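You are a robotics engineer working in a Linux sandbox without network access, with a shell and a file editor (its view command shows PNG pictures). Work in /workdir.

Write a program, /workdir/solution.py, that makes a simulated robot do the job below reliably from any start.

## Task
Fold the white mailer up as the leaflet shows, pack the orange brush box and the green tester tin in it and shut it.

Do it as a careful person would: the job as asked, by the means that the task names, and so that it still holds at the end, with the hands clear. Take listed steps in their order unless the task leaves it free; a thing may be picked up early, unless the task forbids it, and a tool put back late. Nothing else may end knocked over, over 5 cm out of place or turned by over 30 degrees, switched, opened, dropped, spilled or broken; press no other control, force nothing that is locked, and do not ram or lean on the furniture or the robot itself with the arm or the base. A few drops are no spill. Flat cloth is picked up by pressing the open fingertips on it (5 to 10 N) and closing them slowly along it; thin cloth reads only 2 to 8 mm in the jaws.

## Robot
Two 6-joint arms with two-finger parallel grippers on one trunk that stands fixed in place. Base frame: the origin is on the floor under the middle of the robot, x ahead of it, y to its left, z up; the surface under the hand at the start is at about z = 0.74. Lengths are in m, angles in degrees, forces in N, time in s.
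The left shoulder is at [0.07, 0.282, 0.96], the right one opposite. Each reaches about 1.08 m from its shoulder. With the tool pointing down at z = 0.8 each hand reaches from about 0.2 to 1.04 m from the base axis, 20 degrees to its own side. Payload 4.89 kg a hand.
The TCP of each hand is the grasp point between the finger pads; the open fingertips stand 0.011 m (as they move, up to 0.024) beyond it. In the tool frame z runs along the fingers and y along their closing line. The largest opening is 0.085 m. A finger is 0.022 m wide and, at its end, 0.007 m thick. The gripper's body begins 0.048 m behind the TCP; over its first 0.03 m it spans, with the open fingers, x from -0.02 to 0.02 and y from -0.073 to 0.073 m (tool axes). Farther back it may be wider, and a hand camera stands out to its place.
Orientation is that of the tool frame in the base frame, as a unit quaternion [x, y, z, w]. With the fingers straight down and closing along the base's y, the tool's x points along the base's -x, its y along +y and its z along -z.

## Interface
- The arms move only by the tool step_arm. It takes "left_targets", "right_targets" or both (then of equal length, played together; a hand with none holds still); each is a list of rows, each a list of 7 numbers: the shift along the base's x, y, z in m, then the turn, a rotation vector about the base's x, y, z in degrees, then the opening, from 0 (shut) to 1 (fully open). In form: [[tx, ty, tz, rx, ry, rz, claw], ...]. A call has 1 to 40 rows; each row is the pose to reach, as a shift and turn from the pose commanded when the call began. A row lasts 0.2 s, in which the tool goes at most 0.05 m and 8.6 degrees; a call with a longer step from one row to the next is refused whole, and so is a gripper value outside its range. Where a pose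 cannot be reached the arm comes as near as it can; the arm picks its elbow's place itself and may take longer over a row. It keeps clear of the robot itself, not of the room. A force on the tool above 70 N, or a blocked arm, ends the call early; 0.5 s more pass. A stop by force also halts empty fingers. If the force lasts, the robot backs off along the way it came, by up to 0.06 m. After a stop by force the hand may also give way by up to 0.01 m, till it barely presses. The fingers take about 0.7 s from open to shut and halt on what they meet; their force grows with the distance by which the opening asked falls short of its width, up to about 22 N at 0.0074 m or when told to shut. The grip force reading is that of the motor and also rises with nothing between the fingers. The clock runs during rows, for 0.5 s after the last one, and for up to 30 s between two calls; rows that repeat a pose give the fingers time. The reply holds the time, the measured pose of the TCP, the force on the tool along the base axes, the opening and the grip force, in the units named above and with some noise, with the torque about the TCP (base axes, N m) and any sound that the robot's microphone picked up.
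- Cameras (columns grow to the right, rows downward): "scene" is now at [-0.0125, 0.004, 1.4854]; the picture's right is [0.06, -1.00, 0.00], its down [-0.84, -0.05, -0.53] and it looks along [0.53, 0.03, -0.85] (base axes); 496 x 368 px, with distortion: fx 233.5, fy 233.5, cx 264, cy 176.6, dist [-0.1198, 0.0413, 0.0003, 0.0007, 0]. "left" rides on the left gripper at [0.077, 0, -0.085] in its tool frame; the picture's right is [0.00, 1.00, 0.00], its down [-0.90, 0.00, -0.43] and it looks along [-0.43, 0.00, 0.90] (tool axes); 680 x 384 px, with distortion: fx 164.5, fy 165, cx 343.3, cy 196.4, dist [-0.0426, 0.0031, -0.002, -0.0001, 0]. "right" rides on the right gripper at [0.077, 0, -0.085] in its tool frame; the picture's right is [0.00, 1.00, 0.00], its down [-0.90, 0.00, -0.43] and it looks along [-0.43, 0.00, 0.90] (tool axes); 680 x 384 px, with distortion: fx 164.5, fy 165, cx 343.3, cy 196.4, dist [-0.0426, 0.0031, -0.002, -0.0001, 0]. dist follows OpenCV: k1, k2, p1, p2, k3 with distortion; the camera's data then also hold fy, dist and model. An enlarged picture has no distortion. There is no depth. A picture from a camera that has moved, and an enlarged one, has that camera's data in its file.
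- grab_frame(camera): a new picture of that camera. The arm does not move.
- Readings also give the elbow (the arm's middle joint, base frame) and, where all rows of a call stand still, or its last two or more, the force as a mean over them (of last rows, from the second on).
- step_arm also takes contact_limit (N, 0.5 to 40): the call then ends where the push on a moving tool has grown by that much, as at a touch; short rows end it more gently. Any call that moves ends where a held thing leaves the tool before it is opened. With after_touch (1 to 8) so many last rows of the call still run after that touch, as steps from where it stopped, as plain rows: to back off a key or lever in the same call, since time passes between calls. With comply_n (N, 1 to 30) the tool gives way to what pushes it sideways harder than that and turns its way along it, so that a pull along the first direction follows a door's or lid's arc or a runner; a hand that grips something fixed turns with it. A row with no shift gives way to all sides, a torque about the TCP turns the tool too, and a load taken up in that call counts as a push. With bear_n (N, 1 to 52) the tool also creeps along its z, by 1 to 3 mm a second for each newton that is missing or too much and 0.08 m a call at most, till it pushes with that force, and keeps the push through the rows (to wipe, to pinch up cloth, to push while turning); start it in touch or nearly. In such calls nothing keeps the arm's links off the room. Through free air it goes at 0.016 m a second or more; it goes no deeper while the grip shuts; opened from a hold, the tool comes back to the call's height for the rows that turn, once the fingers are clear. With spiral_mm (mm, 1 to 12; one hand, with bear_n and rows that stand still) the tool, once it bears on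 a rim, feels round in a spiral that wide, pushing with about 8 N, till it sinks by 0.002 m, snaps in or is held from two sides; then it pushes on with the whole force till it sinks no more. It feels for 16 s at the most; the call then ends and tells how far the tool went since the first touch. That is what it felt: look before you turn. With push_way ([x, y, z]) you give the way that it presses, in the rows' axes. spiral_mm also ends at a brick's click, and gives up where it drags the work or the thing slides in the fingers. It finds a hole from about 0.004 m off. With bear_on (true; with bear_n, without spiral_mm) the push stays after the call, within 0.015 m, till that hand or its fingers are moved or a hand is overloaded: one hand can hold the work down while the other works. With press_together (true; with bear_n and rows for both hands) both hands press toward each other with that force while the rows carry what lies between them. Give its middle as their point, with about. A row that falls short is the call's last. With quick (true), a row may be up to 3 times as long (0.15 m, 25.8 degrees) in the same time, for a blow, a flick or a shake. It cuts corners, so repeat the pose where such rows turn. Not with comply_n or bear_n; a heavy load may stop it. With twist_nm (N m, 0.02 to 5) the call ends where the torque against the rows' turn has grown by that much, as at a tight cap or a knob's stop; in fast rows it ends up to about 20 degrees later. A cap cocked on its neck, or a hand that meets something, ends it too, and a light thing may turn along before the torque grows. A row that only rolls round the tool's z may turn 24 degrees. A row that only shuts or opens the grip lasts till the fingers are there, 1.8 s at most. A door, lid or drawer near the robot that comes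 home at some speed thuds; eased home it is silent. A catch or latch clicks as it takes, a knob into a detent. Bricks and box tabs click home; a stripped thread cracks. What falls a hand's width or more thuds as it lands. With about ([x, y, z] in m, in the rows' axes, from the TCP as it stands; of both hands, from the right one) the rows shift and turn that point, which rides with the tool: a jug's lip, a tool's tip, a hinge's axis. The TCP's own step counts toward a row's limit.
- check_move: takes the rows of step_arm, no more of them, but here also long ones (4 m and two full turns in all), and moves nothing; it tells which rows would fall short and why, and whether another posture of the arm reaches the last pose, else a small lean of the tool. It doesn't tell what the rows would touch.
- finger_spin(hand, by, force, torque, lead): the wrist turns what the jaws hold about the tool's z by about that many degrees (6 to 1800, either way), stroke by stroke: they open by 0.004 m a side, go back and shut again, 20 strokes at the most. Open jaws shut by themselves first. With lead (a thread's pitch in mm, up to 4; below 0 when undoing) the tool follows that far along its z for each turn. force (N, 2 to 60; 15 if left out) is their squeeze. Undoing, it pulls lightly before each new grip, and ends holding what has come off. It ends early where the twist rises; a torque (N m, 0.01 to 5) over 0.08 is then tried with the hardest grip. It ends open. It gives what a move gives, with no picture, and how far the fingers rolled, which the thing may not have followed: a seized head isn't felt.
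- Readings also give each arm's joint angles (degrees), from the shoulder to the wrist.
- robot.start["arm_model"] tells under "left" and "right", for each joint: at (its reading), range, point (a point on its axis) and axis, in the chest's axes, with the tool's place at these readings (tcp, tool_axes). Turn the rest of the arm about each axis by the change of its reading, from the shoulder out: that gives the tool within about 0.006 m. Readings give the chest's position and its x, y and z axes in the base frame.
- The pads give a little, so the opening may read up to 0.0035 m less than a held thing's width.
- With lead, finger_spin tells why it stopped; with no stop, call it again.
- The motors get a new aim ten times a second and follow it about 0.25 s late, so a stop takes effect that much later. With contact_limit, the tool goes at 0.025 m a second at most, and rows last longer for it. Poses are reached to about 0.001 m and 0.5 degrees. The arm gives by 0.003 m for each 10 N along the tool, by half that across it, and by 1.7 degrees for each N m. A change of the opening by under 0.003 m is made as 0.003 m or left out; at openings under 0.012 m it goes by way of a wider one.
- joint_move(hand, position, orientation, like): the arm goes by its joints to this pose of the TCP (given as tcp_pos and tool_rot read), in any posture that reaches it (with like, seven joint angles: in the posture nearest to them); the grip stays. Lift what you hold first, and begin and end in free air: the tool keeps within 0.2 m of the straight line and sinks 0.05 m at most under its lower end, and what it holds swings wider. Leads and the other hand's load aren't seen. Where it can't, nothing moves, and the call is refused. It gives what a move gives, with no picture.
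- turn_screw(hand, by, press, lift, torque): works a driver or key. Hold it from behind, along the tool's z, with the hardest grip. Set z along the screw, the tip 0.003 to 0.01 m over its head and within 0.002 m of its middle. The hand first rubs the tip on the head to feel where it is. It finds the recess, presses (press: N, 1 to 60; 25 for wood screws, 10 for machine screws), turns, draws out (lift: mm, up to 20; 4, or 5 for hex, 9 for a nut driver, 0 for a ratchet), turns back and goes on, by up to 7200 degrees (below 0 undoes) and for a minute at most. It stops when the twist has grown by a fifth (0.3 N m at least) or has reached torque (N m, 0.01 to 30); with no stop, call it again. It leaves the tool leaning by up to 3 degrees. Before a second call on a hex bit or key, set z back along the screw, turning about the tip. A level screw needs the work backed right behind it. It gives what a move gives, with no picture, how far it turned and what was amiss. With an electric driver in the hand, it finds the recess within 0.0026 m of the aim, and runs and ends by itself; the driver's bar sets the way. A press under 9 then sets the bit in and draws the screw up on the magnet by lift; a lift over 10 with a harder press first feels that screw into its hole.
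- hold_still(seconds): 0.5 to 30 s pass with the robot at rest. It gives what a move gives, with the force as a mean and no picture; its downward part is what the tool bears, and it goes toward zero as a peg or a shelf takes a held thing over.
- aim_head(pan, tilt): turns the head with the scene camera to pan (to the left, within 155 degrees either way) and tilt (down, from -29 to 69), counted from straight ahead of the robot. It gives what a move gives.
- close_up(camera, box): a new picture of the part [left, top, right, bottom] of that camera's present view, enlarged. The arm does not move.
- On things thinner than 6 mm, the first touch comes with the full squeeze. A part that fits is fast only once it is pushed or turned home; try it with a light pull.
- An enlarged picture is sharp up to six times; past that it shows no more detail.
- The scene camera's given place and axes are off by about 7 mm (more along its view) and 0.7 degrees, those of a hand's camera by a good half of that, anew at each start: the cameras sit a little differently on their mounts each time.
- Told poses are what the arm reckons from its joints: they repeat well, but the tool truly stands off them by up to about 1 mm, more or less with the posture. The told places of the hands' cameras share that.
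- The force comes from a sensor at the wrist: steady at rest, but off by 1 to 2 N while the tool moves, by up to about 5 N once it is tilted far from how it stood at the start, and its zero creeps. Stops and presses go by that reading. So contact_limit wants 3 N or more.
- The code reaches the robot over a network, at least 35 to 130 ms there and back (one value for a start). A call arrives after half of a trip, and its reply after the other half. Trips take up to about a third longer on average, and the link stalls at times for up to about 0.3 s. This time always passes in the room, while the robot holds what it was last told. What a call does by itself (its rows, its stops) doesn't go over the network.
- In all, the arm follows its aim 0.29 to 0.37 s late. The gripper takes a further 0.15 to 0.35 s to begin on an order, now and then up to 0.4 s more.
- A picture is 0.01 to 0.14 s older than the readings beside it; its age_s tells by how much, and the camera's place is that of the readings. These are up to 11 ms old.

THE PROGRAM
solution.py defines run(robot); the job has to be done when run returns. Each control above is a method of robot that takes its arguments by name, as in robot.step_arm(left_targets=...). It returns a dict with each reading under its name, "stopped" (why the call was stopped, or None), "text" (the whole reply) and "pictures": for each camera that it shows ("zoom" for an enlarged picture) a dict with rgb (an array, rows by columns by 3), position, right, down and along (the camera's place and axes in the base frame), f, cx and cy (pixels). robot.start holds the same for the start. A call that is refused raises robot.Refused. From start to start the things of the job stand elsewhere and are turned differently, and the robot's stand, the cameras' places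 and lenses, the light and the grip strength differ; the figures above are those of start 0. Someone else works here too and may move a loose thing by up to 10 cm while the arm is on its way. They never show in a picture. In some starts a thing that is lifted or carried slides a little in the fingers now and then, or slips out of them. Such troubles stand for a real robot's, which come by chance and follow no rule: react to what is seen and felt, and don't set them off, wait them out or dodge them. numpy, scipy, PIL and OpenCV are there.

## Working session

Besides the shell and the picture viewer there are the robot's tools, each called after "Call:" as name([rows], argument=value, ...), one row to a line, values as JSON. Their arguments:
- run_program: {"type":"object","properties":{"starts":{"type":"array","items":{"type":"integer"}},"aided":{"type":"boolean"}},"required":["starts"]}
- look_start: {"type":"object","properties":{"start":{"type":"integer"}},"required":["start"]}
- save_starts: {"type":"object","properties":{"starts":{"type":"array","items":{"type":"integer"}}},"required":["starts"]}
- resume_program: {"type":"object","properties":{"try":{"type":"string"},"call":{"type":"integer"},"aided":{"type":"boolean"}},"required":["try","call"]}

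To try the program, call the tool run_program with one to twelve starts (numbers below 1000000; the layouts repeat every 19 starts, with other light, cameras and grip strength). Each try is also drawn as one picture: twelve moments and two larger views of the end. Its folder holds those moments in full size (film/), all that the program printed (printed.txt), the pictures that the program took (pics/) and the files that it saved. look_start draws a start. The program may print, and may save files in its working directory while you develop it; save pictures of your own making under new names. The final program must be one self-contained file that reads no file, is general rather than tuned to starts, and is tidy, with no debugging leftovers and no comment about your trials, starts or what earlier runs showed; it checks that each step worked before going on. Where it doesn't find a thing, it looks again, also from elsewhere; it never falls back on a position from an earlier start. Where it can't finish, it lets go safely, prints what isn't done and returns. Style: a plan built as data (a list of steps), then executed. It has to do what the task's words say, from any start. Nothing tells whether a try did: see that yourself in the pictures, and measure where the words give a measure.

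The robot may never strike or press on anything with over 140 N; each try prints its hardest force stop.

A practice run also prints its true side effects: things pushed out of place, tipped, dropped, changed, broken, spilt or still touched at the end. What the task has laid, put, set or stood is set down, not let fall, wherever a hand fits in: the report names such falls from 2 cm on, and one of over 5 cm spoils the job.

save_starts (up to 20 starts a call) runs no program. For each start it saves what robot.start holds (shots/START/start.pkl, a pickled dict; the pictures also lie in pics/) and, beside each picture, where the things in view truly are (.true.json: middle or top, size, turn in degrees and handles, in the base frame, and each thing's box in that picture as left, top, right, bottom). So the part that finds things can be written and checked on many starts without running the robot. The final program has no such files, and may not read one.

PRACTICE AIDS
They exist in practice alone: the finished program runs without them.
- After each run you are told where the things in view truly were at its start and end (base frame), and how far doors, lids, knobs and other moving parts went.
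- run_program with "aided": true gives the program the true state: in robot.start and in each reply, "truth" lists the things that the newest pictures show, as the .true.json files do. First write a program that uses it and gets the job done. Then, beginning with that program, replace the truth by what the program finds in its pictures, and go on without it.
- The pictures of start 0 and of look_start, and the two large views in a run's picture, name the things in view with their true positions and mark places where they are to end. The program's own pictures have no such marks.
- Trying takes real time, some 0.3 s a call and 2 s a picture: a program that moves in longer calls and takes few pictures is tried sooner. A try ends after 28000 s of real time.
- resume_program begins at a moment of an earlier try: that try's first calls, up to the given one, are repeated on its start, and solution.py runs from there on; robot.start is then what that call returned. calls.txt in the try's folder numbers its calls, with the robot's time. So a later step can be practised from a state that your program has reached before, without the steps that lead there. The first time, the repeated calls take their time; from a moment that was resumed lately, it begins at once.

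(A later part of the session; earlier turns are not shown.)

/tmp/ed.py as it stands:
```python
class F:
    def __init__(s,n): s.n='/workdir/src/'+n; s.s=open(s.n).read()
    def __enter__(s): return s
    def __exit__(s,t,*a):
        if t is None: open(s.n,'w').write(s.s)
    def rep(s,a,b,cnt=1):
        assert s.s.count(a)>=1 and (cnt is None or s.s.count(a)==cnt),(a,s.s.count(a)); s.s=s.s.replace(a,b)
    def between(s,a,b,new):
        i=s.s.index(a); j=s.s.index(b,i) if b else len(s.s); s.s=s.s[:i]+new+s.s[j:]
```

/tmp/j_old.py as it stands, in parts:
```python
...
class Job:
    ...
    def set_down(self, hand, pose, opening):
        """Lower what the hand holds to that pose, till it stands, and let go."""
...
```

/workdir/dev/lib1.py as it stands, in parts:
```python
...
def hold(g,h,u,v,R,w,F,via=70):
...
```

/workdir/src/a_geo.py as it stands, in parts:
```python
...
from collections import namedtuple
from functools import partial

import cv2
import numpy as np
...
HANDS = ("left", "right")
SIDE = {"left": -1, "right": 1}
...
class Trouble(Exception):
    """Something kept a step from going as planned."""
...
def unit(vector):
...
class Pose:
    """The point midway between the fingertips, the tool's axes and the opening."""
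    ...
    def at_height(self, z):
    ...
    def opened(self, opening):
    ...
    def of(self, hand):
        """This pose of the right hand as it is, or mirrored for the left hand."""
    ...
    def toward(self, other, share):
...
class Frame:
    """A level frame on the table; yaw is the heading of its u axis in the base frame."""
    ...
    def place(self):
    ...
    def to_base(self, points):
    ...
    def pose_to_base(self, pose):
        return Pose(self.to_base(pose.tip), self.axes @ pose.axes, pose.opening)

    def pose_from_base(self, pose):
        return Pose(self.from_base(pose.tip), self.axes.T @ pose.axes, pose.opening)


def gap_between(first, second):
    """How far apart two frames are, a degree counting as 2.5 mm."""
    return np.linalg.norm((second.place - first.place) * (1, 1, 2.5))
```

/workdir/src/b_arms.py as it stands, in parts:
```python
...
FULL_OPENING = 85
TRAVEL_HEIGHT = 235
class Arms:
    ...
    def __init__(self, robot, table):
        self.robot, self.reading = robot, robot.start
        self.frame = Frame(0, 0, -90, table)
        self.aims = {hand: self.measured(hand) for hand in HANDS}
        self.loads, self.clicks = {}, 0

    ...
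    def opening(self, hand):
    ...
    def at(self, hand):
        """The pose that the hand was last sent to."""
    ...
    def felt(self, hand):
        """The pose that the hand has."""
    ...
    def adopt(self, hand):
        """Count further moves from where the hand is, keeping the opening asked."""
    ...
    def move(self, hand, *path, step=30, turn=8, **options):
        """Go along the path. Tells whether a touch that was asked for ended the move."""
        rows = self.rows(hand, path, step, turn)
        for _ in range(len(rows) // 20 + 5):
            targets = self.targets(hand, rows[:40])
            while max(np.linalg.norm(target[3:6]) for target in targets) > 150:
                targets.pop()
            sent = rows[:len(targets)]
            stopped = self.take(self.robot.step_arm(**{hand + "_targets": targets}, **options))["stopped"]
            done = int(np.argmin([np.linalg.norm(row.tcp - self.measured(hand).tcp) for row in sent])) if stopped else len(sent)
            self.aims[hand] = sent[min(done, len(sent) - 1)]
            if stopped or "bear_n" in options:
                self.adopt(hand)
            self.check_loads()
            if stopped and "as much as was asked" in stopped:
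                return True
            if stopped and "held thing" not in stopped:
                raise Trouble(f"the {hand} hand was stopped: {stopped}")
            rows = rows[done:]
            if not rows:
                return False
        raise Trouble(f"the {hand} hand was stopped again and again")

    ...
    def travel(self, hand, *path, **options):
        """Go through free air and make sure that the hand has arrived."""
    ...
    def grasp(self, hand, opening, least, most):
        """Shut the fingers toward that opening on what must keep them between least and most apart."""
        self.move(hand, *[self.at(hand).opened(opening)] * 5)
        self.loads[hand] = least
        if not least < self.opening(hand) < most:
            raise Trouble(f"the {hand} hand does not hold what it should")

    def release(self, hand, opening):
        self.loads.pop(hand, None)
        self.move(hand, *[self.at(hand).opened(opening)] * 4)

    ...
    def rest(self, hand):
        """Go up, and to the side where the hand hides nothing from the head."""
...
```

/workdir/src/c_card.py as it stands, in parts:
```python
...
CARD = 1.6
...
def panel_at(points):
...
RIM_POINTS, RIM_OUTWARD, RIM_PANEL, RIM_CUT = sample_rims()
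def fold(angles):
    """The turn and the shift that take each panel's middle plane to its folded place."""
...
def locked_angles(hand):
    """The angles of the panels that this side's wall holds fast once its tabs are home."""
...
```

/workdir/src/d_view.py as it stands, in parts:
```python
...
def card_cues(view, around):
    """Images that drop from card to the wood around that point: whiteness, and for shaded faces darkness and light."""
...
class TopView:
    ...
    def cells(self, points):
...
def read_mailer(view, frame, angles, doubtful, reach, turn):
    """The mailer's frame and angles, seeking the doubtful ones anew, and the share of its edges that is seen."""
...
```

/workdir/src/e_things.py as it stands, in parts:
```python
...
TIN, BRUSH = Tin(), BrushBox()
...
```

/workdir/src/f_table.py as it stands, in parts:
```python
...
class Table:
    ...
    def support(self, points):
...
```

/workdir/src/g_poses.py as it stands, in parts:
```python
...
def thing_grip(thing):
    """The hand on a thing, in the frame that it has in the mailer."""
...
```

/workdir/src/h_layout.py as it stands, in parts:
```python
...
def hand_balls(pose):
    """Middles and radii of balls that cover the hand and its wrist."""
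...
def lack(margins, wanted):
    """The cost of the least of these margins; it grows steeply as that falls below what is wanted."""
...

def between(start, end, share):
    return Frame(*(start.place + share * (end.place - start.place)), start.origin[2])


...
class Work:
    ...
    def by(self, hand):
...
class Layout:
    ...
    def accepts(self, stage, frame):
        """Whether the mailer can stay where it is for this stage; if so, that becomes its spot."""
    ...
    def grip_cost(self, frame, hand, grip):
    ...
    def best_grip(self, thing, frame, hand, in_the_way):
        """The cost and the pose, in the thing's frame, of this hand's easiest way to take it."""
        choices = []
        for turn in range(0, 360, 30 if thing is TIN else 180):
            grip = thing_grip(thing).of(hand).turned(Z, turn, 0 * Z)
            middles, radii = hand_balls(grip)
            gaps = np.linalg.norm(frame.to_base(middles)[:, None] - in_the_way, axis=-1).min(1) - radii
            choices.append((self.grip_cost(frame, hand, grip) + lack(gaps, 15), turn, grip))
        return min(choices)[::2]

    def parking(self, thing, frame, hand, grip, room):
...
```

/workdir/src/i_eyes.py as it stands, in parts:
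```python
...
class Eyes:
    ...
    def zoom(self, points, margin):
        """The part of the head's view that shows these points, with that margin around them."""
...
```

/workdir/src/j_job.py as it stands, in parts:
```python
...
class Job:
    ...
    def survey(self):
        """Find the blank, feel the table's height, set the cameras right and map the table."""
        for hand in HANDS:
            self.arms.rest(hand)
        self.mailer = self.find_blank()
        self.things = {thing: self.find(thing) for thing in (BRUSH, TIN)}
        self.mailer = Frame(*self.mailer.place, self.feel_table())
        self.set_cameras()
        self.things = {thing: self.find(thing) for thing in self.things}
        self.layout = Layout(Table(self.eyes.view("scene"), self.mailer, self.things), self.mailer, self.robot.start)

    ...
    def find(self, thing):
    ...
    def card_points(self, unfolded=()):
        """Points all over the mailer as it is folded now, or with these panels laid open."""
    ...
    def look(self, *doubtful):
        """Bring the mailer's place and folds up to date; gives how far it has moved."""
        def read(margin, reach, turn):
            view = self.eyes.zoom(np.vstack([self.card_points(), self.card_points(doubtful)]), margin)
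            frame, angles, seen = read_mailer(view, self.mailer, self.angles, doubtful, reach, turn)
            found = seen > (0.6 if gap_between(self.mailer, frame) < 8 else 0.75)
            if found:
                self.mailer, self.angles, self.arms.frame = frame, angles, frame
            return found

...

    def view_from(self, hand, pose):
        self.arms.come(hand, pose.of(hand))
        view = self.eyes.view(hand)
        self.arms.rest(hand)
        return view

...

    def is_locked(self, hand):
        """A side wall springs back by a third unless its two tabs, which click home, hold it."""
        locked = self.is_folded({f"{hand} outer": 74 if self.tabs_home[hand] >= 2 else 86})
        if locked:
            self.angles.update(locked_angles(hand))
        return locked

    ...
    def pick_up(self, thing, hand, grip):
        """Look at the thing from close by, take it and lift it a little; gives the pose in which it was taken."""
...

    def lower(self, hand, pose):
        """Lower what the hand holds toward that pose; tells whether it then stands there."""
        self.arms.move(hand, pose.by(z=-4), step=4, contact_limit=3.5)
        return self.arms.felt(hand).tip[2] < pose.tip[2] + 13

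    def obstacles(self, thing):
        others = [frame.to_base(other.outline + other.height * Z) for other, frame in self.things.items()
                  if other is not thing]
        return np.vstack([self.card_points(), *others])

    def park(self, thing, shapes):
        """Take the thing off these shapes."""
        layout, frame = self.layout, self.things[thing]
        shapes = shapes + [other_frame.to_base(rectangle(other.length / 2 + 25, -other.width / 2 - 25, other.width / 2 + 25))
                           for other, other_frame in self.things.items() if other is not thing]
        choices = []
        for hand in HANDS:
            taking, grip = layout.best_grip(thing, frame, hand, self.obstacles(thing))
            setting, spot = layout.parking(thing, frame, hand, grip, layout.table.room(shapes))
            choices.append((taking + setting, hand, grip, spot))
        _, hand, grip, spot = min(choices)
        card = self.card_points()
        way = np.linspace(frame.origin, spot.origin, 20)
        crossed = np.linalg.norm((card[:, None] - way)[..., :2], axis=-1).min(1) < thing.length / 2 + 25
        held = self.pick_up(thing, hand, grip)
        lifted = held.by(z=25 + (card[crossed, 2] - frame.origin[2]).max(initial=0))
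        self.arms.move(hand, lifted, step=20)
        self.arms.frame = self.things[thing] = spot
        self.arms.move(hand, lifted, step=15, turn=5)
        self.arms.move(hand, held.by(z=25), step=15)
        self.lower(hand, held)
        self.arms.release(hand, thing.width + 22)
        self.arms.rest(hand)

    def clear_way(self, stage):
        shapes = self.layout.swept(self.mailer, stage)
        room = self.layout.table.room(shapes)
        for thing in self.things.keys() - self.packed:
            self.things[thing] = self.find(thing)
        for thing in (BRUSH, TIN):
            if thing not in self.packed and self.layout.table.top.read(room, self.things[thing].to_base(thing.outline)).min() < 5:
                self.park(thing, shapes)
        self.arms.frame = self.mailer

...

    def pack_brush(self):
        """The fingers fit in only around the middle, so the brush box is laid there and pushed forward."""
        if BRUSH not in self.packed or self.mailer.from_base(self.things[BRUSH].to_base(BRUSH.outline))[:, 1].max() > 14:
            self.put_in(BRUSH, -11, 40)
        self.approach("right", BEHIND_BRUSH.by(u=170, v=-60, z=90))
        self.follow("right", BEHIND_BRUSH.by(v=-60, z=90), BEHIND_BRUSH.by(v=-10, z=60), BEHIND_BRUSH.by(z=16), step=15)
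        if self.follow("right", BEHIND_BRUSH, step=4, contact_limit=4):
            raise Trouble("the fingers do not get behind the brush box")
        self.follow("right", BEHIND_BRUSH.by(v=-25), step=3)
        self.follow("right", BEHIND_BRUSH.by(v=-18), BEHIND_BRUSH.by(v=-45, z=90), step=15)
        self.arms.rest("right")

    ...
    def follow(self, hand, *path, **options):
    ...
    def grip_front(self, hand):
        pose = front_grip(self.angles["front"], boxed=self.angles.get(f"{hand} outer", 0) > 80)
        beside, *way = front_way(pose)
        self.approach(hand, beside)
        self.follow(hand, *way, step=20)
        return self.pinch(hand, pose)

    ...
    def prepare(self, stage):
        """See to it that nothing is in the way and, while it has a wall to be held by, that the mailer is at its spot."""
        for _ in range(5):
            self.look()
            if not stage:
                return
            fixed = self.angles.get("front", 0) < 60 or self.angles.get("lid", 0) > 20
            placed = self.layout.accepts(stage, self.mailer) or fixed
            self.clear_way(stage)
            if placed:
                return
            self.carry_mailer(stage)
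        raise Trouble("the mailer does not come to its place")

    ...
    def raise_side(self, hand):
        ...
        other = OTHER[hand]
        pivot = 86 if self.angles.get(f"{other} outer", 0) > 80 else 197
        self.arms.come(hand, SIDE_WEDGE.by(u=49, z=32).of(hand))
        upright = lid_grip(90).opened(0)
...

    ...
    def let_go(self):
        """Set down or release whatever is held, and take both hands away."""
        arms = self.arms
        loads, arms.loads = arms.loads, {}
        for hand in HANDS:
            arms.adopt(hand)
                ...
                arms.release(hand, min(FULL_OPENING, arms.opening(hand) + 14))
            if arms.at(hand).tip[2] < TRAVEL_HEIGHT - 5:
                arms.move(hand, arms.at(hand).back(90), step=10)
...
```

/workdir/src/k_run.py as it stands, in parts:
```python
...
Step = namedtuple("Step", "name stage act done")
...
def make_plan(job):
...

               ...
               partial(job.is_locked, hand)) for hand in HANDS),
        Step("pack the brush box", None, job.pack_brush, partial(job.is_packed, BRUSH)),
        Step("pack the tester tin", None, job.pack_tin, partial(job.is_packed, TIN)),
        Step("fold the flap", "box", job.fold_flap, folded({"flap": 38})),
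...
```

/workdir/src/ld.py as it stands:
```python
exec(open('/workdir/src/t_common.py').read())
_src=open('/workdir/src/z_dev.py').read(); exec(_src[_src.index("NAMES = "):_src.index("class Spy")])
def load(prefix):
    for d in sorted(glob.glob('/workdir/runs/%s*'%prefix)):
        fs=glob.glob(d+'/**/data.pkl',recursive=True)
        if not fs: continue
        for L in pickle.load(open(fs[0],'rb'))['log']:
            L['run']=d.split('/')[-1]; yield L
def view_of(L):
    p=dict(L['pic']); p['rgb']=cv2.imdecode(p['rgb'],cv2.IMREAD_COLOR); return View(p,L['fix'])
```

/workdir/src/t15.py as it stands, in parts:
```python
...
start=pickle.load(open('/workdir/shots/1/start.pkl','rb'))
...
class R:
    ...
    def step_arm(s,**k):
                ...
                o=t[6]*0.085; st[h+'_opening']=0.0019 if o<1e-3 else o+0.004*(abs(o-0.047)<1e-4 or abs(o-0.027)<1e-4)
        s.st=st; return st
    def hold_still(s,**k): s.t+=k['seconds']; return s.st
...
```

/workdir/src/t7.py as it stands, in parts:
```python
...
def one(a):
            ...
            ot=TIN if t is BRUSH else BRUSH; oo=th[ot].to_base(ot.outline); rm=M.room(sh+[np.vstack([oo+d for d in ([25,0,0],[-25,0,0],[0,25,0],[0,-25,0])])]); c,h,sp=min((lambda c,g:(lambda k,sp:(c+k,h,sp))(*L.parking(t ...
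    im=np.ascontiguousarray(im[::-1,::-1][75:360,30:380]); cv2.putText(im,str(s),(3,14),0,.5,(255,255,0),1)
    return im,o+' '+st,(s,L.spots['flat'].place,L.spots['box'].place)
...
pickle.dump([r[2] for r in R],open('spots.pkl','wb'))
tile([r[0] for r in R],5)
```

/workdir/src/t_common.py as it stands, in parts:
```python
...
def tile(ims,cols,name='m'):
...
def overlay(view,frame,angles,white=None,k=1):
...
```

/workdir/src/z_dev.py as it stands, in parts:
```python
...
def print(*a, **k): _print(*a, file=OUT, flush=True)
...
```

View /workdir/pics/m.png

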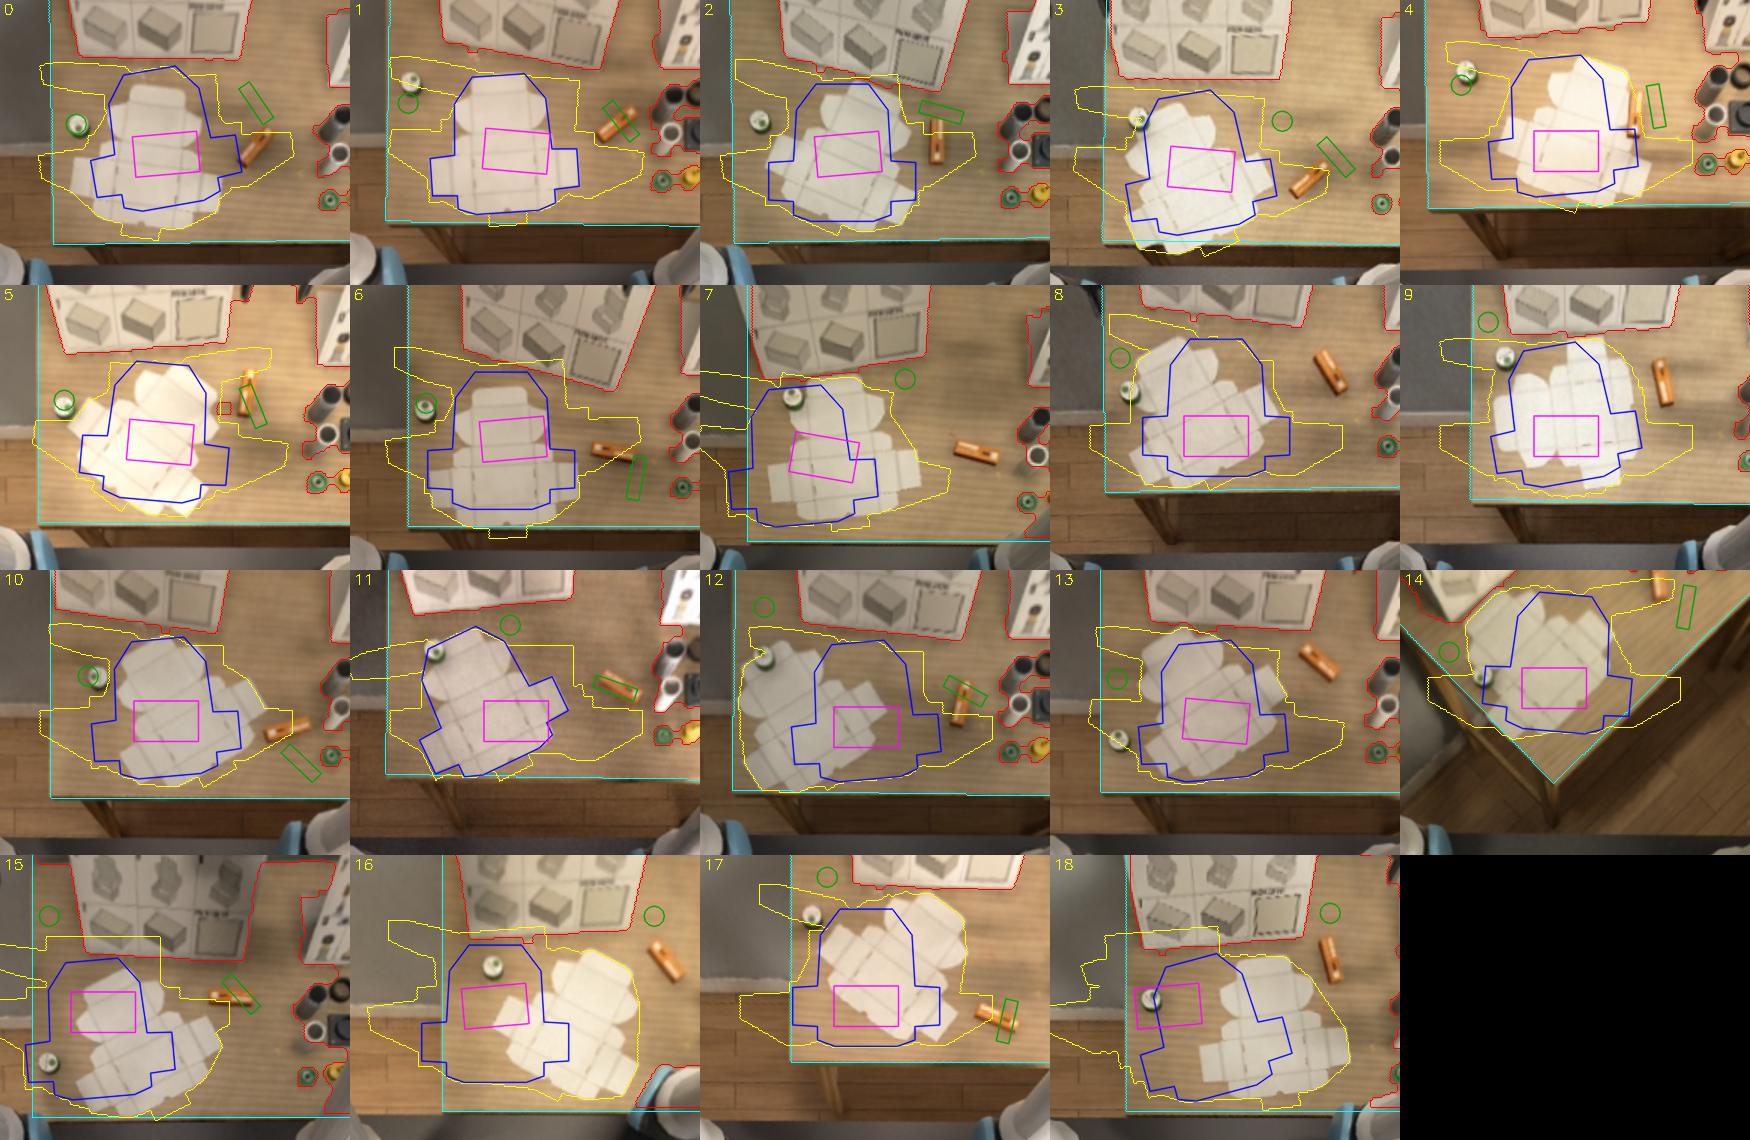

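```bash
cd /workdir/src; cat > t31.py <<'E'
import sys
exec(open('ld.py').read())
ims=[]
for L in load('062_start66'):
    if 81<L['n']<93:
        v=view_of(L); F=Frame(*L['mailer'])
        if L['who'][2]=='read':
            G,A,seen=read_mailer(v,F,L['angles'],(),60,15); print(L['n'],L['who'],G.place-F.place,seen)
            if len(ims)<2: ims.append(overlay(v,G,A,card_cues(v,F.origin),1.2))
tile(ims,2)
E
python3 t31.py; grep -h "lower:" ../runs/06[012]*/trace.txt | grep -vc STOP;  grep -h "lower:" ../runs/06[012]*/trace.txt | grep -c STOP; grep -h "lower:" ../runs/06[012]*/trace.txt | grep -v STOP | head
```

```text
2
70
49 84 l 8 [-0.5 -0.1  4.1] 53.1 F [-1.1  0.3  2.1] o [-0.  -0.8 -0.4]  park:1409 lower:1381
50 84 l 8 [0.4 0.1 4.3] 53.4 F [-0.5  0.6  2. ] o [-0.2 -0.6  0.3]  park:1439 lower:1411Traceback (most recent call last):
  File "/workdir/src/t31.py", line 10, in <module>
    tile(ims,2)
    ~~~~^^^^^^^
  File "<string>", line 27, in tile
ValueError: max() iterable argument is empty
```

View /workdir/pics/m.png

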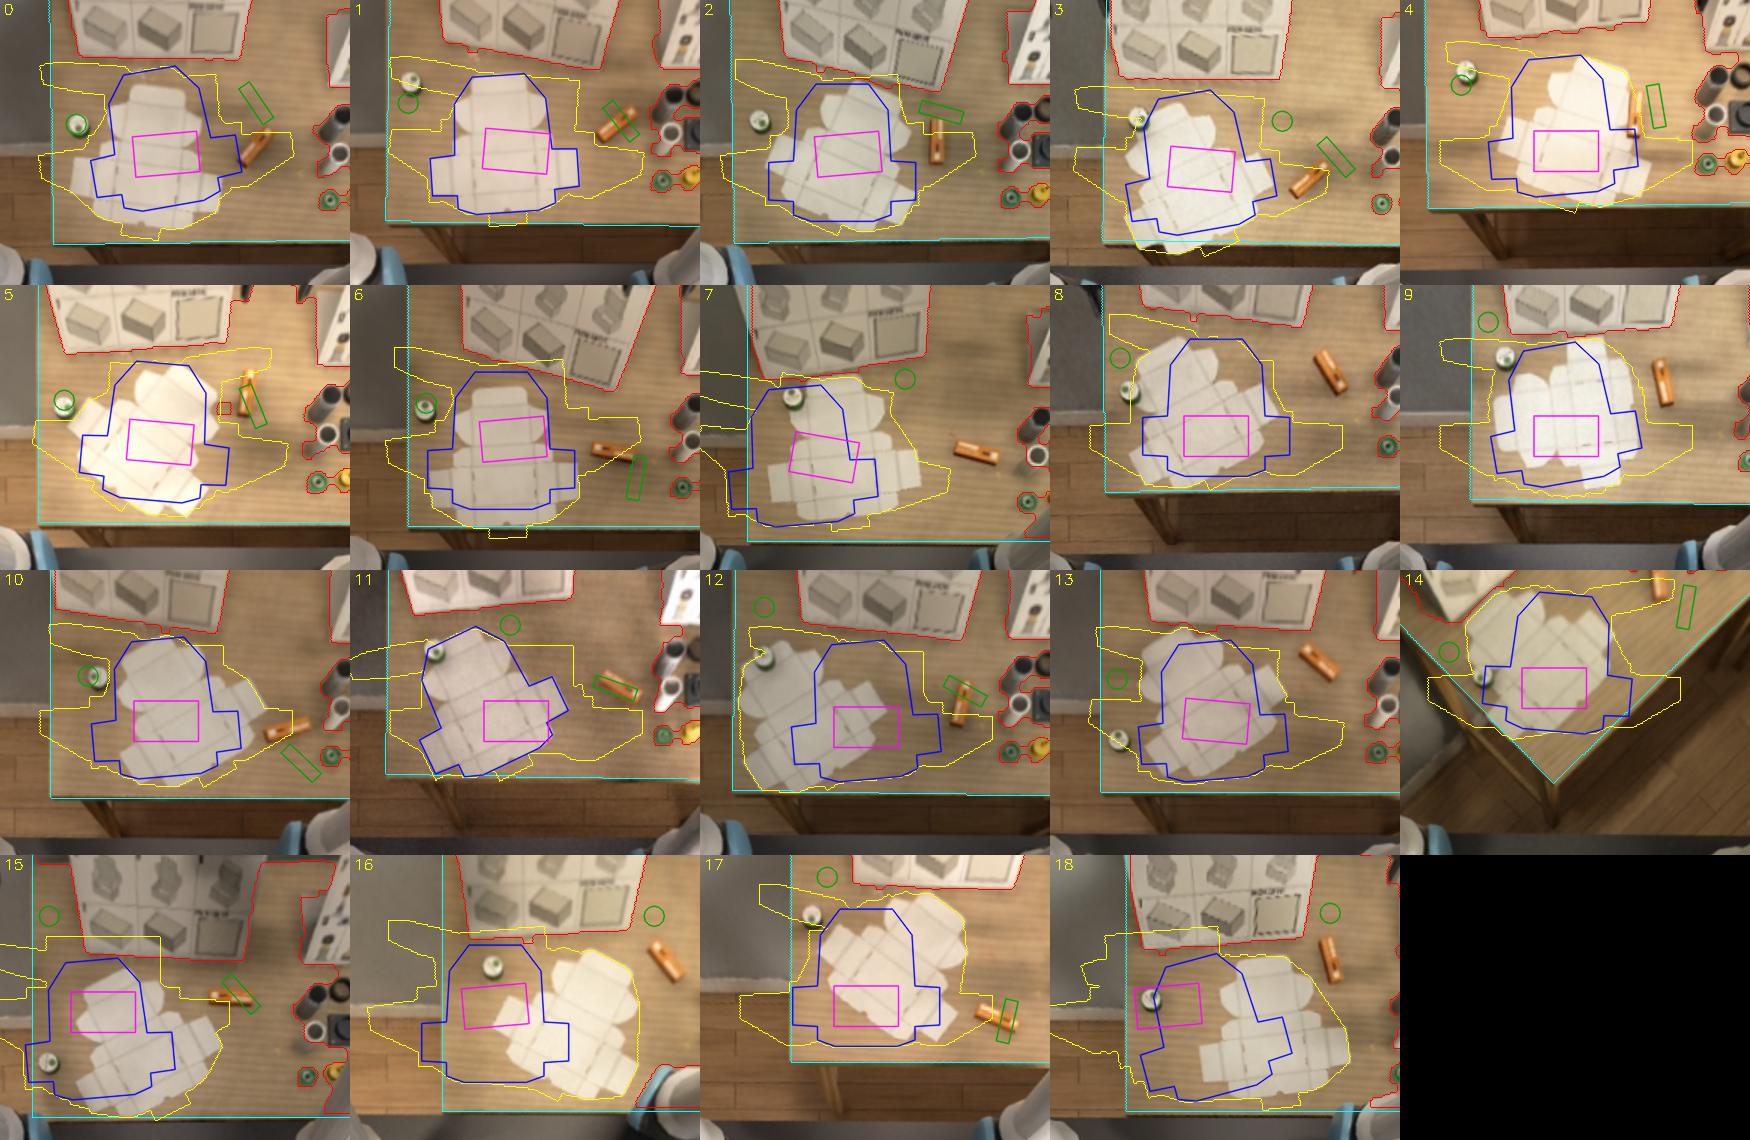

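```bash
cd /workdir/src; sed -i "s/if L\['who'\]\[2\]=='read':/if 'read' in L['who']:/" t31.py; python3 t31.py
```

```text
82 ['zoom', 'read', 'look', 'spy_look'] [-0.05 -0.    0.01] 0.9962121212121212
86 ['zoom', 'read', 'look', 'spy_look'] [-0.04 -0.12 -0.  ] 0.46360153256704983
87 ['zoom', 'read', 'look', 'spy_look'] [-0.1  -0.14  0.  ] 0.4708171206225681
88 ['zoom', 'read', 'look', 'spy_look'] [-0.7  -0.19 -0.02] 0.48846153846153845
92 ['zoom', 'read', 'look', 'spy_look'] [-0. -0.  0.] 0.9962121212121212
```

View /workdir/pics/m.png

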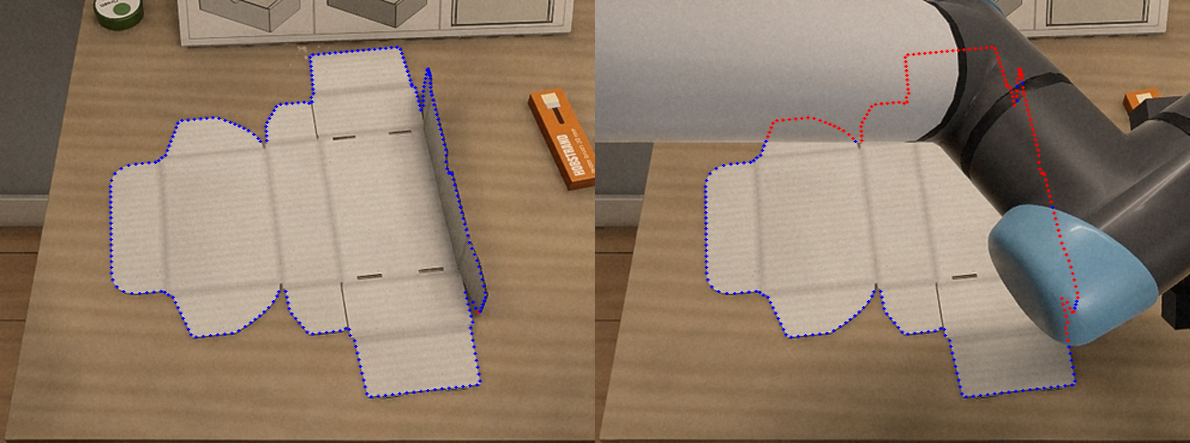

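```bash
cd /workdir/src; python3 - <<'E'
exec(open('/tmp/ed.py').read())
with F('a_geo.py') as f:
    f.rep("from functools import partial\n","from functools import partial\nfrom itertools import product\n")
    f.rep("pose.opening)\n\n\n\ndef gap_between","pose.opening)\n\n\ndef gap_between")
    f.rep("* (1, 1, 2.5))\n","* (1, 1, 2.5))\n\n")
with F('b_arms.py') as f:
    f.rep("self.loads, self.clicks = {}, 0","self.loads, self.trails, self.clicks = {}, {hand: [] for hand in HANDS}, 0")
    f.rep('''            if stopped or "bear_n" in options:
''','''            self.trails[hand] += sent[:done]
            if stopped or "bear_n" in options:
''')
    f.rep("        self.loads[hand] = least\n","        self.loads[hand], self.trails[hand] = least, [self.aims[hand]]\n")
    f.rep('''    def release(self, hand, opening):''','''    def retrace(self, hand):
        """Go back the way that the hand came since it took hold."""
        self.move(hand, *map(self.frame.pose_from_base, reversed(self.trails[hand])))

    def release(self, hand, opening):''')
with F('h_layout.py') as f:
    f.rep('''def between(start, end, share):''','''def crowding(frame, pose, points, load=0):
    """The cost of the hand, with a load of that radius, coming near these points."""
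    middles, radii = hand_balls(pose)
    gaps = np.linalg.norm(frame.to_base([*middles, pose.tip])[:, None] - points, axis=-1).min(1)
    return lack(gaps - (*radii, load), 18)


def between(start, end, share):''')
    f.rep('''            middles, radii = hand_balls(grip)
            gaps = np.linalg.norm(frame.to_base(middles)[:, None] - in_the_way, axis=-1).min(1) - radii
            choices.append((self.grip_cost(frame, hand, grip) + lack(gaps, 15), turn, grip))
        return min(choices)[::2]
''','''            choices.append((self.grip_cost(frame, hand, grip) + crowding(frame, grip, in_the_way), turn, grip))
        return min(choices)[::2]

    def way_around(self, mailer, hand, thing, start, end, in_the_way):
        """The cost and the poses of the best way to carry the thing, low over the table, around the mailer."""
        def cost(way):
            total = 0
            for first, second in zip(way, way[1:]):
                length = np.linalg.norm(second.tip - first.tip)
                count = math.ceil(length / 25 + 0.1)
                for pose in (first.toward(second, (i + 1) / count) for i in range(count)):
                    over_edge = self.table.support(mailer.to_base(pose.tip)) < 20
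                    total += (10 + length / count) / 50 * (5 + 150 * over_edge + self.grip_cost(mailer, hand, pose)
                                                           + 5 * crowding(mailer, pose, in_the_way, thing.length / 2))
            return total

        ways = [[start, end]]
        for wide, v, axes in product((210, 240, 270), (start.tip[1], 225, -170), (start.axes, end.axes)):
            u = SIDE[hand] * wide
            ways.append([start, Pose([u, v, end.tip[2]], axes, end.opening), end.by(u=u - end.tip[0]), end])
        return min(zip(map(cost, ways), ways), key=lambda choice: choice[0])
''')
with F('j_job.py') as f:
    f.between('''        def read(margin, reach, turn):''','''    def view_from''','''        def read(margin, reach, turn, least):
            view = self.eyes.zoom(np.vstack([self.card_points(), self.card_points(doubtful)]), margin)
            frame, angles, seen = read_mailer(view, self.mailer, self.angles, doubtful, reach, turn)
            found = seen > (least if gap_between(self.mailer, frame) < 8 else 0.75)
            if found:
                self.mailer, self.angles, self.arms.frame = frame, angles, frame
            return found

        before, close, half_hidden = self.mailer, (40, 60, 15), 0.6 if doubtful else 0.3
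        if read(*close, 0.6) or ((read(170, 140, 45, half_hidden) or read(400, 320, 180, half_hidden))
                                 and read(*close, half_hidden)):
            return gap_between(before, self.mailer)
        raise Trouble("the mailer does not look as it should")

    def hides(self, frame):
        """Whether the mailer stands between the head and that place."""
        card = self.card_points() - frame.origin
        sight = unit(self.eyes.scene.eye - frame.origin)
        return (np.linalg.norm(np.cross(card[card[:, 2] > 60], sight), axis=1) < 30).any()

''')
    f.between('''    def lower(self, hand, pose):''','''    def obstacles''','''    def set_down(self, thing, hand, pose, opening):
        """Lower the thing till it stands, which must be with the hand at about that pose, and let it go."""
        touched = self.arms.move(hand, pose.by(z=-7), step=4, contact_limit=3.5)
        if not touched or self.arms.felt(hand).tip[2] > pose.tip[2] + 13:
            raise Trouble(f"the {thing.name} does not come to stand where it should")
        self.arms.release(hand, opening)

''')
    f.rep('''        self.arms.frame = self.things[thing] = spot
''','''        self.arms.frame = spot
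''')
    f.rep('''        self.lower(hand, held)
        self.arms.release(hand, thing.width + 22)
''','''        self.set_down(thing, hand, held, thing.width + 22)
        self.things[thing] = spot
''')
    f.between('''        for thing in self.things.keys() - self.packed:''','''    def pack_brush''','''        loose = [thing for thing in self.things if thing not in self.packed]
        for thing in loose:
            if not self.hides(self.things[thing]):
                self.things[thing] = self.find(thing)
        for thing in loose:
            if self.layout.table.top.read(room, self.things[thing].to_base(thing.outline)).min() < 5:
                self.park(thing, shapes)
        self.arms.frame = self.mailer

    def put_in(self, thing, v, opening):
        """Lay the thing on the mailer's floor at that v."""
        arms, outside = self.arms, thing not in self.packed
        frame = self.things[thing] = self.find(thing) if outside else self.things[thing]
        laid = thing_grip(thing).opened(thing.width - 7).by(v=v, z=CARD)
        beside = laid.by(u=155 + thing.length / 2, v=-8, z=25)

        def way_from(hand, start):
            return self.layout.way_around(self.mailer, hand, thing, start, beside.of(hand), self.obstacles(thing))

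        def choice(hand):
            taking, grip = self.layout.best_grip(thing, frame, hand, self.obstacles(thing))
            lifted = self.mailer.pose_from_base(frame.pose_to_base(grip.opened(laid.opening).by(z=25)))
            return taking + outside * way_from(hand, lifted)[0], hand, grip

        _, hand, grip = min(map(choice, HANDS))
        self.pick_up(thing, hand, grip)
        arms.frame = self.mailer
        if outside:
            for _ in range(3):
                arms.move(hand, *way_from(hand, arms.at(hand))[1], step=20, turn=6)
                if self.look() < 8:
                    break
            self.follow(hand, beside.by(u=-25), beside.by(u=-45, z=41), laid.by(v=-8, z=66), step=15)
        arms.travel(hand, arms.at(hand).at_height(laid.tip[2] + 66), laid.by(z=66).of(hand), step=15)
        self.set_down(thing, hand, laid.of(hand), opening)
        self.packed.add(thing)
        arms.move(hand, arms.at(hand).by(v=-5, z=50), arms.at(hand).by(v=-35, z=90), step=15)
        arms.rest(hand)

''')
    f.rep('''            placed = self.layout.accepts(stage, self.mailer) or fixed
            self.clear_way(stage)
''','''            placed = self.layout.accepts(stage, self.mailer) or fixed
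            if not (placed and all(map(self.is_boxed, HANDS))):
                self.clear_way(stage)
''')
    f.rep('''boxed=self.angles.get(f"{hand} outer", 0) > 80)''','''self.is_boxed(hand))''')
    f.rep('''86 if self.angles.get(f"{other} outer", 0) > 80 else 197''','''86 if self.is_boxed(other) else 197''')
    f.rep('''    def is_locked(self, hand):''','''    def is_boxed(self, hand):
        return self.angles.get(f"{hand} outer", 0) > 80

    def is_locked(self, hand):''')
    f.between('''        loads, arms.loads = arms.loads, {}''','''            if arms.at(hand).tip[2] < TRAVEL_HEIGHT - 5:''','''        for hand in HANDS:
            arms.adopt(hand)
        for hand in sorted(HANDS, key=lambda hand: hand in arms.loads):
            if hand in arms.loads and arms.opening(hand) > 15:
                arms.retrace(hand)
            if hand in arms.loads:
                arms.release(hand, min(FULL_OPENING, arms.opening(hand) + 14))
''')
    f.rep('"""Set down or release whatever is held, and take both hands away."""','"""Put back or release whatever is held, and take both hands away."""')
with F('k_run.py') as f:
    f.rep('Step("pack the brush box", None','Step("pack the brush box", "box"')
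    f.rep('Step("pack the tester tin", None','Step("pack the tester tin", "box"')
with F('t15.py') as f:
    f.rep("        s.st=st; return st","        st['stopped']='as much as was asked' if k.get('contact_limit')==3.5 else None\n        s.st=st; return st")
E
python3 t15.py | tail -8
```

```text
fold the right side wall over the ears True 166 459
pack the brush box False 187 512
pack the tester tin True 202 550
fold the flap True 214 586
fold in the left wing True 226 625
fold in the right wing True 238 665
tuck the lid in True 254 715
press the lid shut True 260 740
```

```bash
cd /workdir/src; python3 - <<'E'
exec(open('/tmp/ed.py').read())
with F('t7.py') as f:
    f.rep("    im=np.ascontiguousarray(","""    C=L.spots['box']; turns,shifts=fold({**locked_angles('left'),**locked_angles('right')})
    flat=np.array([[u,v,0] for u in range(-195,196,15) for v in range(-105,260,15)]); owner=np.concatenate([panel_at(flat),RIM_PANEL])
    card=C.to_base((np.einsum("nij,nj->ni",turns[owner],np.vstack([flat,RIM_POINTS]))+shifts[owner])[owner>=0]); st=''; t0=time.time()
    for t,vv in ((BRUSH,-11),(TIN,20)):
        laid=thing_grip(t).opened(t.width-7).by(v=vv,z=CARD); beside=laid.by(u=155+t.length/2,v=-8,z=25); ch=[]
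        for h in HANDS:
            c,g=L.best_grip(t,th[t],h,card); k,way=L.way_around(C,h,t,C.pose_from_base(th[t].pose_to_base(g.opened(laid.opening).by(z=25))),beside.of(h),card); ch.append((c+k,h,way))
        c,h,way=min(ch); ps=[a.toward(b,x) for a,b in zip(way,way[1:]) for x in np.linspace(0,1,20)]
        gap=min((np.linalg.norm(C.to_base(hand_balls(p)[0])[:,None]-card,axis=-1).min(1)-hand_balls(p)[1]).min() for p in ps)
        st+=' | %s %s %.0f/%.0f gap %.0f edge %.0f'%(t.name[:3],h[0],c,max(ch)[0],gap,M.support(C.to_base([p.tip for p in ps])).min())
        cv2.polylines(im,[np.round((M.top.cells(C.to_base([p.tip for p in way]))[:,::-1]+.17)*1.5*16).astype(np.int32)],False,(0,0,0),1,cv2.LINE_AA,4)
    st+=' %.0fs'%(time.time()-t0); o=o[:3]
    im=np.ascontiguousarray(""")
    f.rep("tile([r[0] for r in R],5)","tile([cv2.resize(r[0],None,fx=.75,fy=.75,interpolation=cv2.INTER_AREA) for r in R],5)")
E
python3 t7.py 'range(19)'
```

```text
 0   | ora r -45/7144 gap 59 edge 84 | gre l -109/37300 gap 41 edge 24 1s
 1   | ora r -56/19347 gap 67 edge 156 | gre l -107/56847 gap 41 edge 56 1s
 2   | ora r 47/2406 gap 51 edge 231 | gre l -141/58946 gap 41 edge 28 1s
 3   | ora r -54/47023 gap 67 edge 156 | gre r -75/29407 gap 41 edge 188 1s
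 4   | ora r -36/12391 gap 67 edge 124 | gre l -92/19593 gap 41 edge 96 1s
 5   | ora r -47/7132 gap 64 edge 172 | gre l -53/46694 gap 41 edge 60 1s
 6   | ora r -24/43139 gap 65 edge 84 | gre l -91/45724 gap 41 edge 24 1s
 7   | ora r 25/35558 gap 67 edge 172 | gre r -31/16417 gap 41 edge 192 1s
 8   | ora r -22/29266 gap 29 edge 124 | gre l -83/9507 gap 41 edge 28 1s
 9   | ora r -32/10868 gap 31 edge 160 | gre l -57/10060 gap 28 edge 44 1s
10   | ora r -99/83260 gap 67 edge 96 | gre l -100/35299 gap 40 edge 40 1s
11   | ora r 17/14215 gap 54 edge 132 | gre l -92/-83 gap 41 edge 72 1s
12   | ora r 6/13663 gap 53 edge 160 | gre l -103/29796 gap 41 edge 80 1s
13   | ora r -30/16201 gap 67 edge 148 | gre l -106/44068 gap 41 edge 44 1s
14   | ora r -40/99548 gap 56 edge 23 | gre l -55/71216 gap 34 edge 40 1s
15   | ora r 20/10184 gap 34 edge 264 | gre l 1167/94888 gap 25 edge -20 1s
16   | ora r -62/146959 gap 65 edge 132 | gre r -81/141740 gap 38 edge 312 1s
17   | ora r -88/114359 gap 67 edge 112 | gre l 1121/1413 gap 25 edge -8 1s
18   | ora r -11/41756 gap 65 edge 132 | gre r -89/101874 gap 41 edge 140 1s
```

```bash
cd /workdir/src; python3 - <<'E'
exec(open('/tmp/ed.py').read())
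with F('h_layout.py') as f:
    f.between('''                    over_edge = self''','''            return total''','''                    risk = (self.grip_cost(mailer, hand, pose) + 5 * crowding(mailer, pose, in_the_way, thing.length / 2)
                            + 0.1 * lack(self.table.support(mailer.to_base([pose.tip])), 45))
                    total += (40 + risk) * (10 + length / count) / 50
''')
E
python3 t7.py 'range(19)'
```

```text
 0   | ora r 141/7865 gap 46 edge 236 | gre l 79/38000 gap 33 edge 68 1s
 1   | ora r 118/20085 gap 53 edge 164 | gre l 105/57613 gap 39 edge 56 1s
 2   | ora r 165/3136 gap 51 edge 231 | gre l 61/59666 gap 31 edge 80 1s
 3   | ora r 144/47852 gap 67 edge 164 | gre r 156/30067 gap 30 edge 192 1s
 4   | ora r 127/13097 gap 43 edge 124 | gre l 143/20324 gap 28 edge 96 1s
 5   | ora r 124/7838 gap 42 edge 180 | gre l 80/47425 gap 38 edge 72 1s
 6   | ora r 137/43859 gap 67 edge 132 | gre l 84/46451 gap 27 edge 52 1s
 7   | ora r 234/39353 gap 67 edge 172 | gre r 281/17063 gap 27 edge 204 1s
 8   | ora r 185/30165 gap 53 edge 124 | gre l 163/10244 gap 20 edge 48 1s
 9   | ora r 144/11590 gap 46 edge 160 | gre l 274/10729 gap 20 edge 44 1s
10   | ora r 156/84116 gap 67 edge 96 | gre l 88/35973 gap 18 edge 104 1s
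11   | ora r 135/14950 gap 54 edge 132 | gre l 395/437 gap 25 edge 136 1s
12   | ora r 136/14397 gap 53 edge 160 | gre l 288/30525 gap 25 edge 80 1s
13   | ora r 184/16914 gap 44 edge 156 | gre l 86/44812 gap 39 edge 48 1s
14   | ora r 296/100292 gap 56 edge 23 | gre l 88/71964 gap 39 edge 45 1s
15   | ora r 192/13207 gap 67 edge 264 | gre l 3377/95292 gap 25 edge -20 1s
16   | ora r 251/161586 gap 67 edge 284 | gre r 243/153047 gap 38 edge 312 1s
17   | ora r 127/116379 gap 67 edge 112 | gre r 1992/2452 gap 20 edge 100 1s
18   | ora r 247/61952 gap 67 edge 284 | gre r 595/104184 gap 41 edge 136 1s
```

View /workdir/pics/m.png

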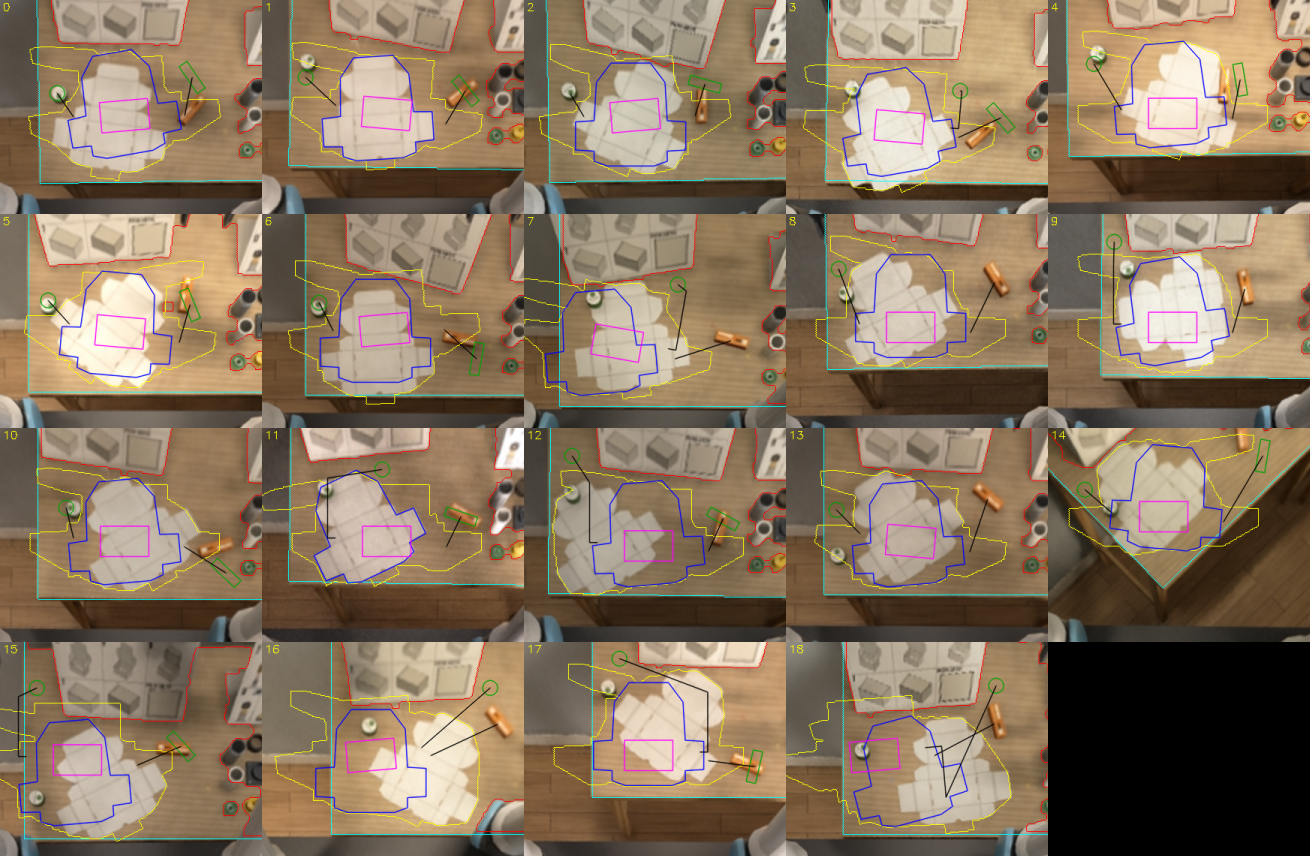

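```bash
cd /workdir/src; sed -i 's/+ 0.1 \* lack(self.table.support(mailer/+ 0.03 * lack(self.table.support(mailer/' h_layout.py; python3 t7.py '(11,15,17,18)'; ./build.py; grep -n "find43\|fingers met" ../runs/062_start74/log.txt; awk '$1>=38 && $1<=56' ../runs/062_start74/trace.txt | cut -c1-150; grep moved ../runs/062_start64/log.txt | grep -v "moved [0-9] " 
```

```text
11   | ora r 135/14950 gap 54 edge 132 | gre l 395/437 gap 25 edge 136 1s
15   | ora r 192/10792 gap 67 edge 264 | gre l 1143/95292 gap 25 edge -20 1s
17   | ora r 127/114506 gap 67 edge 112 | gre l 980/1992 gap 25 edge -8 1s
18   | ora r 247/47263 gap 67 edge 284 | gre r 595/102734 gap 41 edge 136 1s
1998 lines
11:  find43 orang seen_from [-22.1 -15.6   0.    3.2]
12:raise the front wall: the fingers met something beside the orange brush box
42 68 r 16 [-0.  -0.  45.2] 61.6 F [0.5 0.5 0.9] o [-0.3  0.3  0. ]  come:250 travel:222
44 69 r 1 [ 0.2  0.2 39.3] 61.6 F [ 0.6 -0.5  0.3] o [-0.5  0.1  0. ]  pick_up:1389 travel:222
45 70 r 1 [-0.6  0.3 22.5] 61.6 F [ 0.4 -0.1  0.6] o [-0.4  0.   0. ]  pick_up:1392 travel:222
46 72 r 5 [-0.1 -0.4 15.3] 61.6 F [ 0.8 -0.1  1.3] o [-0.2  0.2  0. ] STOP park:1433 pick_up:1393
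47 73 l 2 [-688.8 -328.4  234.8] 85.0 F [-0.2  0.7  0.1] o [0.5 0.  0.7]  rest:256 travel:222
48 75 r 9 [ -0.1  -0.6 105.7] 61.6 F [ 0.8 -0.  -0.1] o [-0.5  0.6 -0.1]  run:1939 let_go:1760
49 78 r 12 [ 86.1  -2.9 234.9] 85.0 F [0.1 0.3 0. ] o [-1.   0.1  0.4]  rest:256 travel:222
54 86 r 15 [-0.7 -0.1 45.7] 62.4 F [0.  0.6 0.4] o [-0.7 -0.2  0.4]  come:250 travel:222
56 87 r 1 [ 0.1  0.6 39. ] 62.4 F [0.8 0.  0.4] o [-0.8 -0.1  0.7]  pick_up:1389 travel:222
```

```bash
cd /workdir; grep blank runs/062_start64/log.txt runs/062_start72/log.txt; grep -h "moved [1-9][0-9]" runs/06[012]*/log.txt | cut -c1-100
```

```text
runs/062_start64/log.txt:  blank [361.6  45.6 -83.4] z 740.1 A [336. 192. -85.] C [504. 184. -80.]
runs/062_start72/log.txt:  blank [335.1  35.3 -63.7] z 740.0 A [352. 184. -85.] C [456. 184. -95.]
  look125 [-0.4 -2.   0.3] moved 13  | 
  look310 [-0.1 -1.8  0.1] moved 67  | 
  look337 [ 0.7 -0.7 -0.7] moved 134  | 
  look355 [ 1.2  0.2 -0.5] moved 63  | 
  look368 [0.4 1.5 0.3] moved 136  | 
  look311 [ 0.7 -0.7  0.4] moved 65  | 
  look323 [ 1.7  0.6 -0. ] moved 133  | 
```

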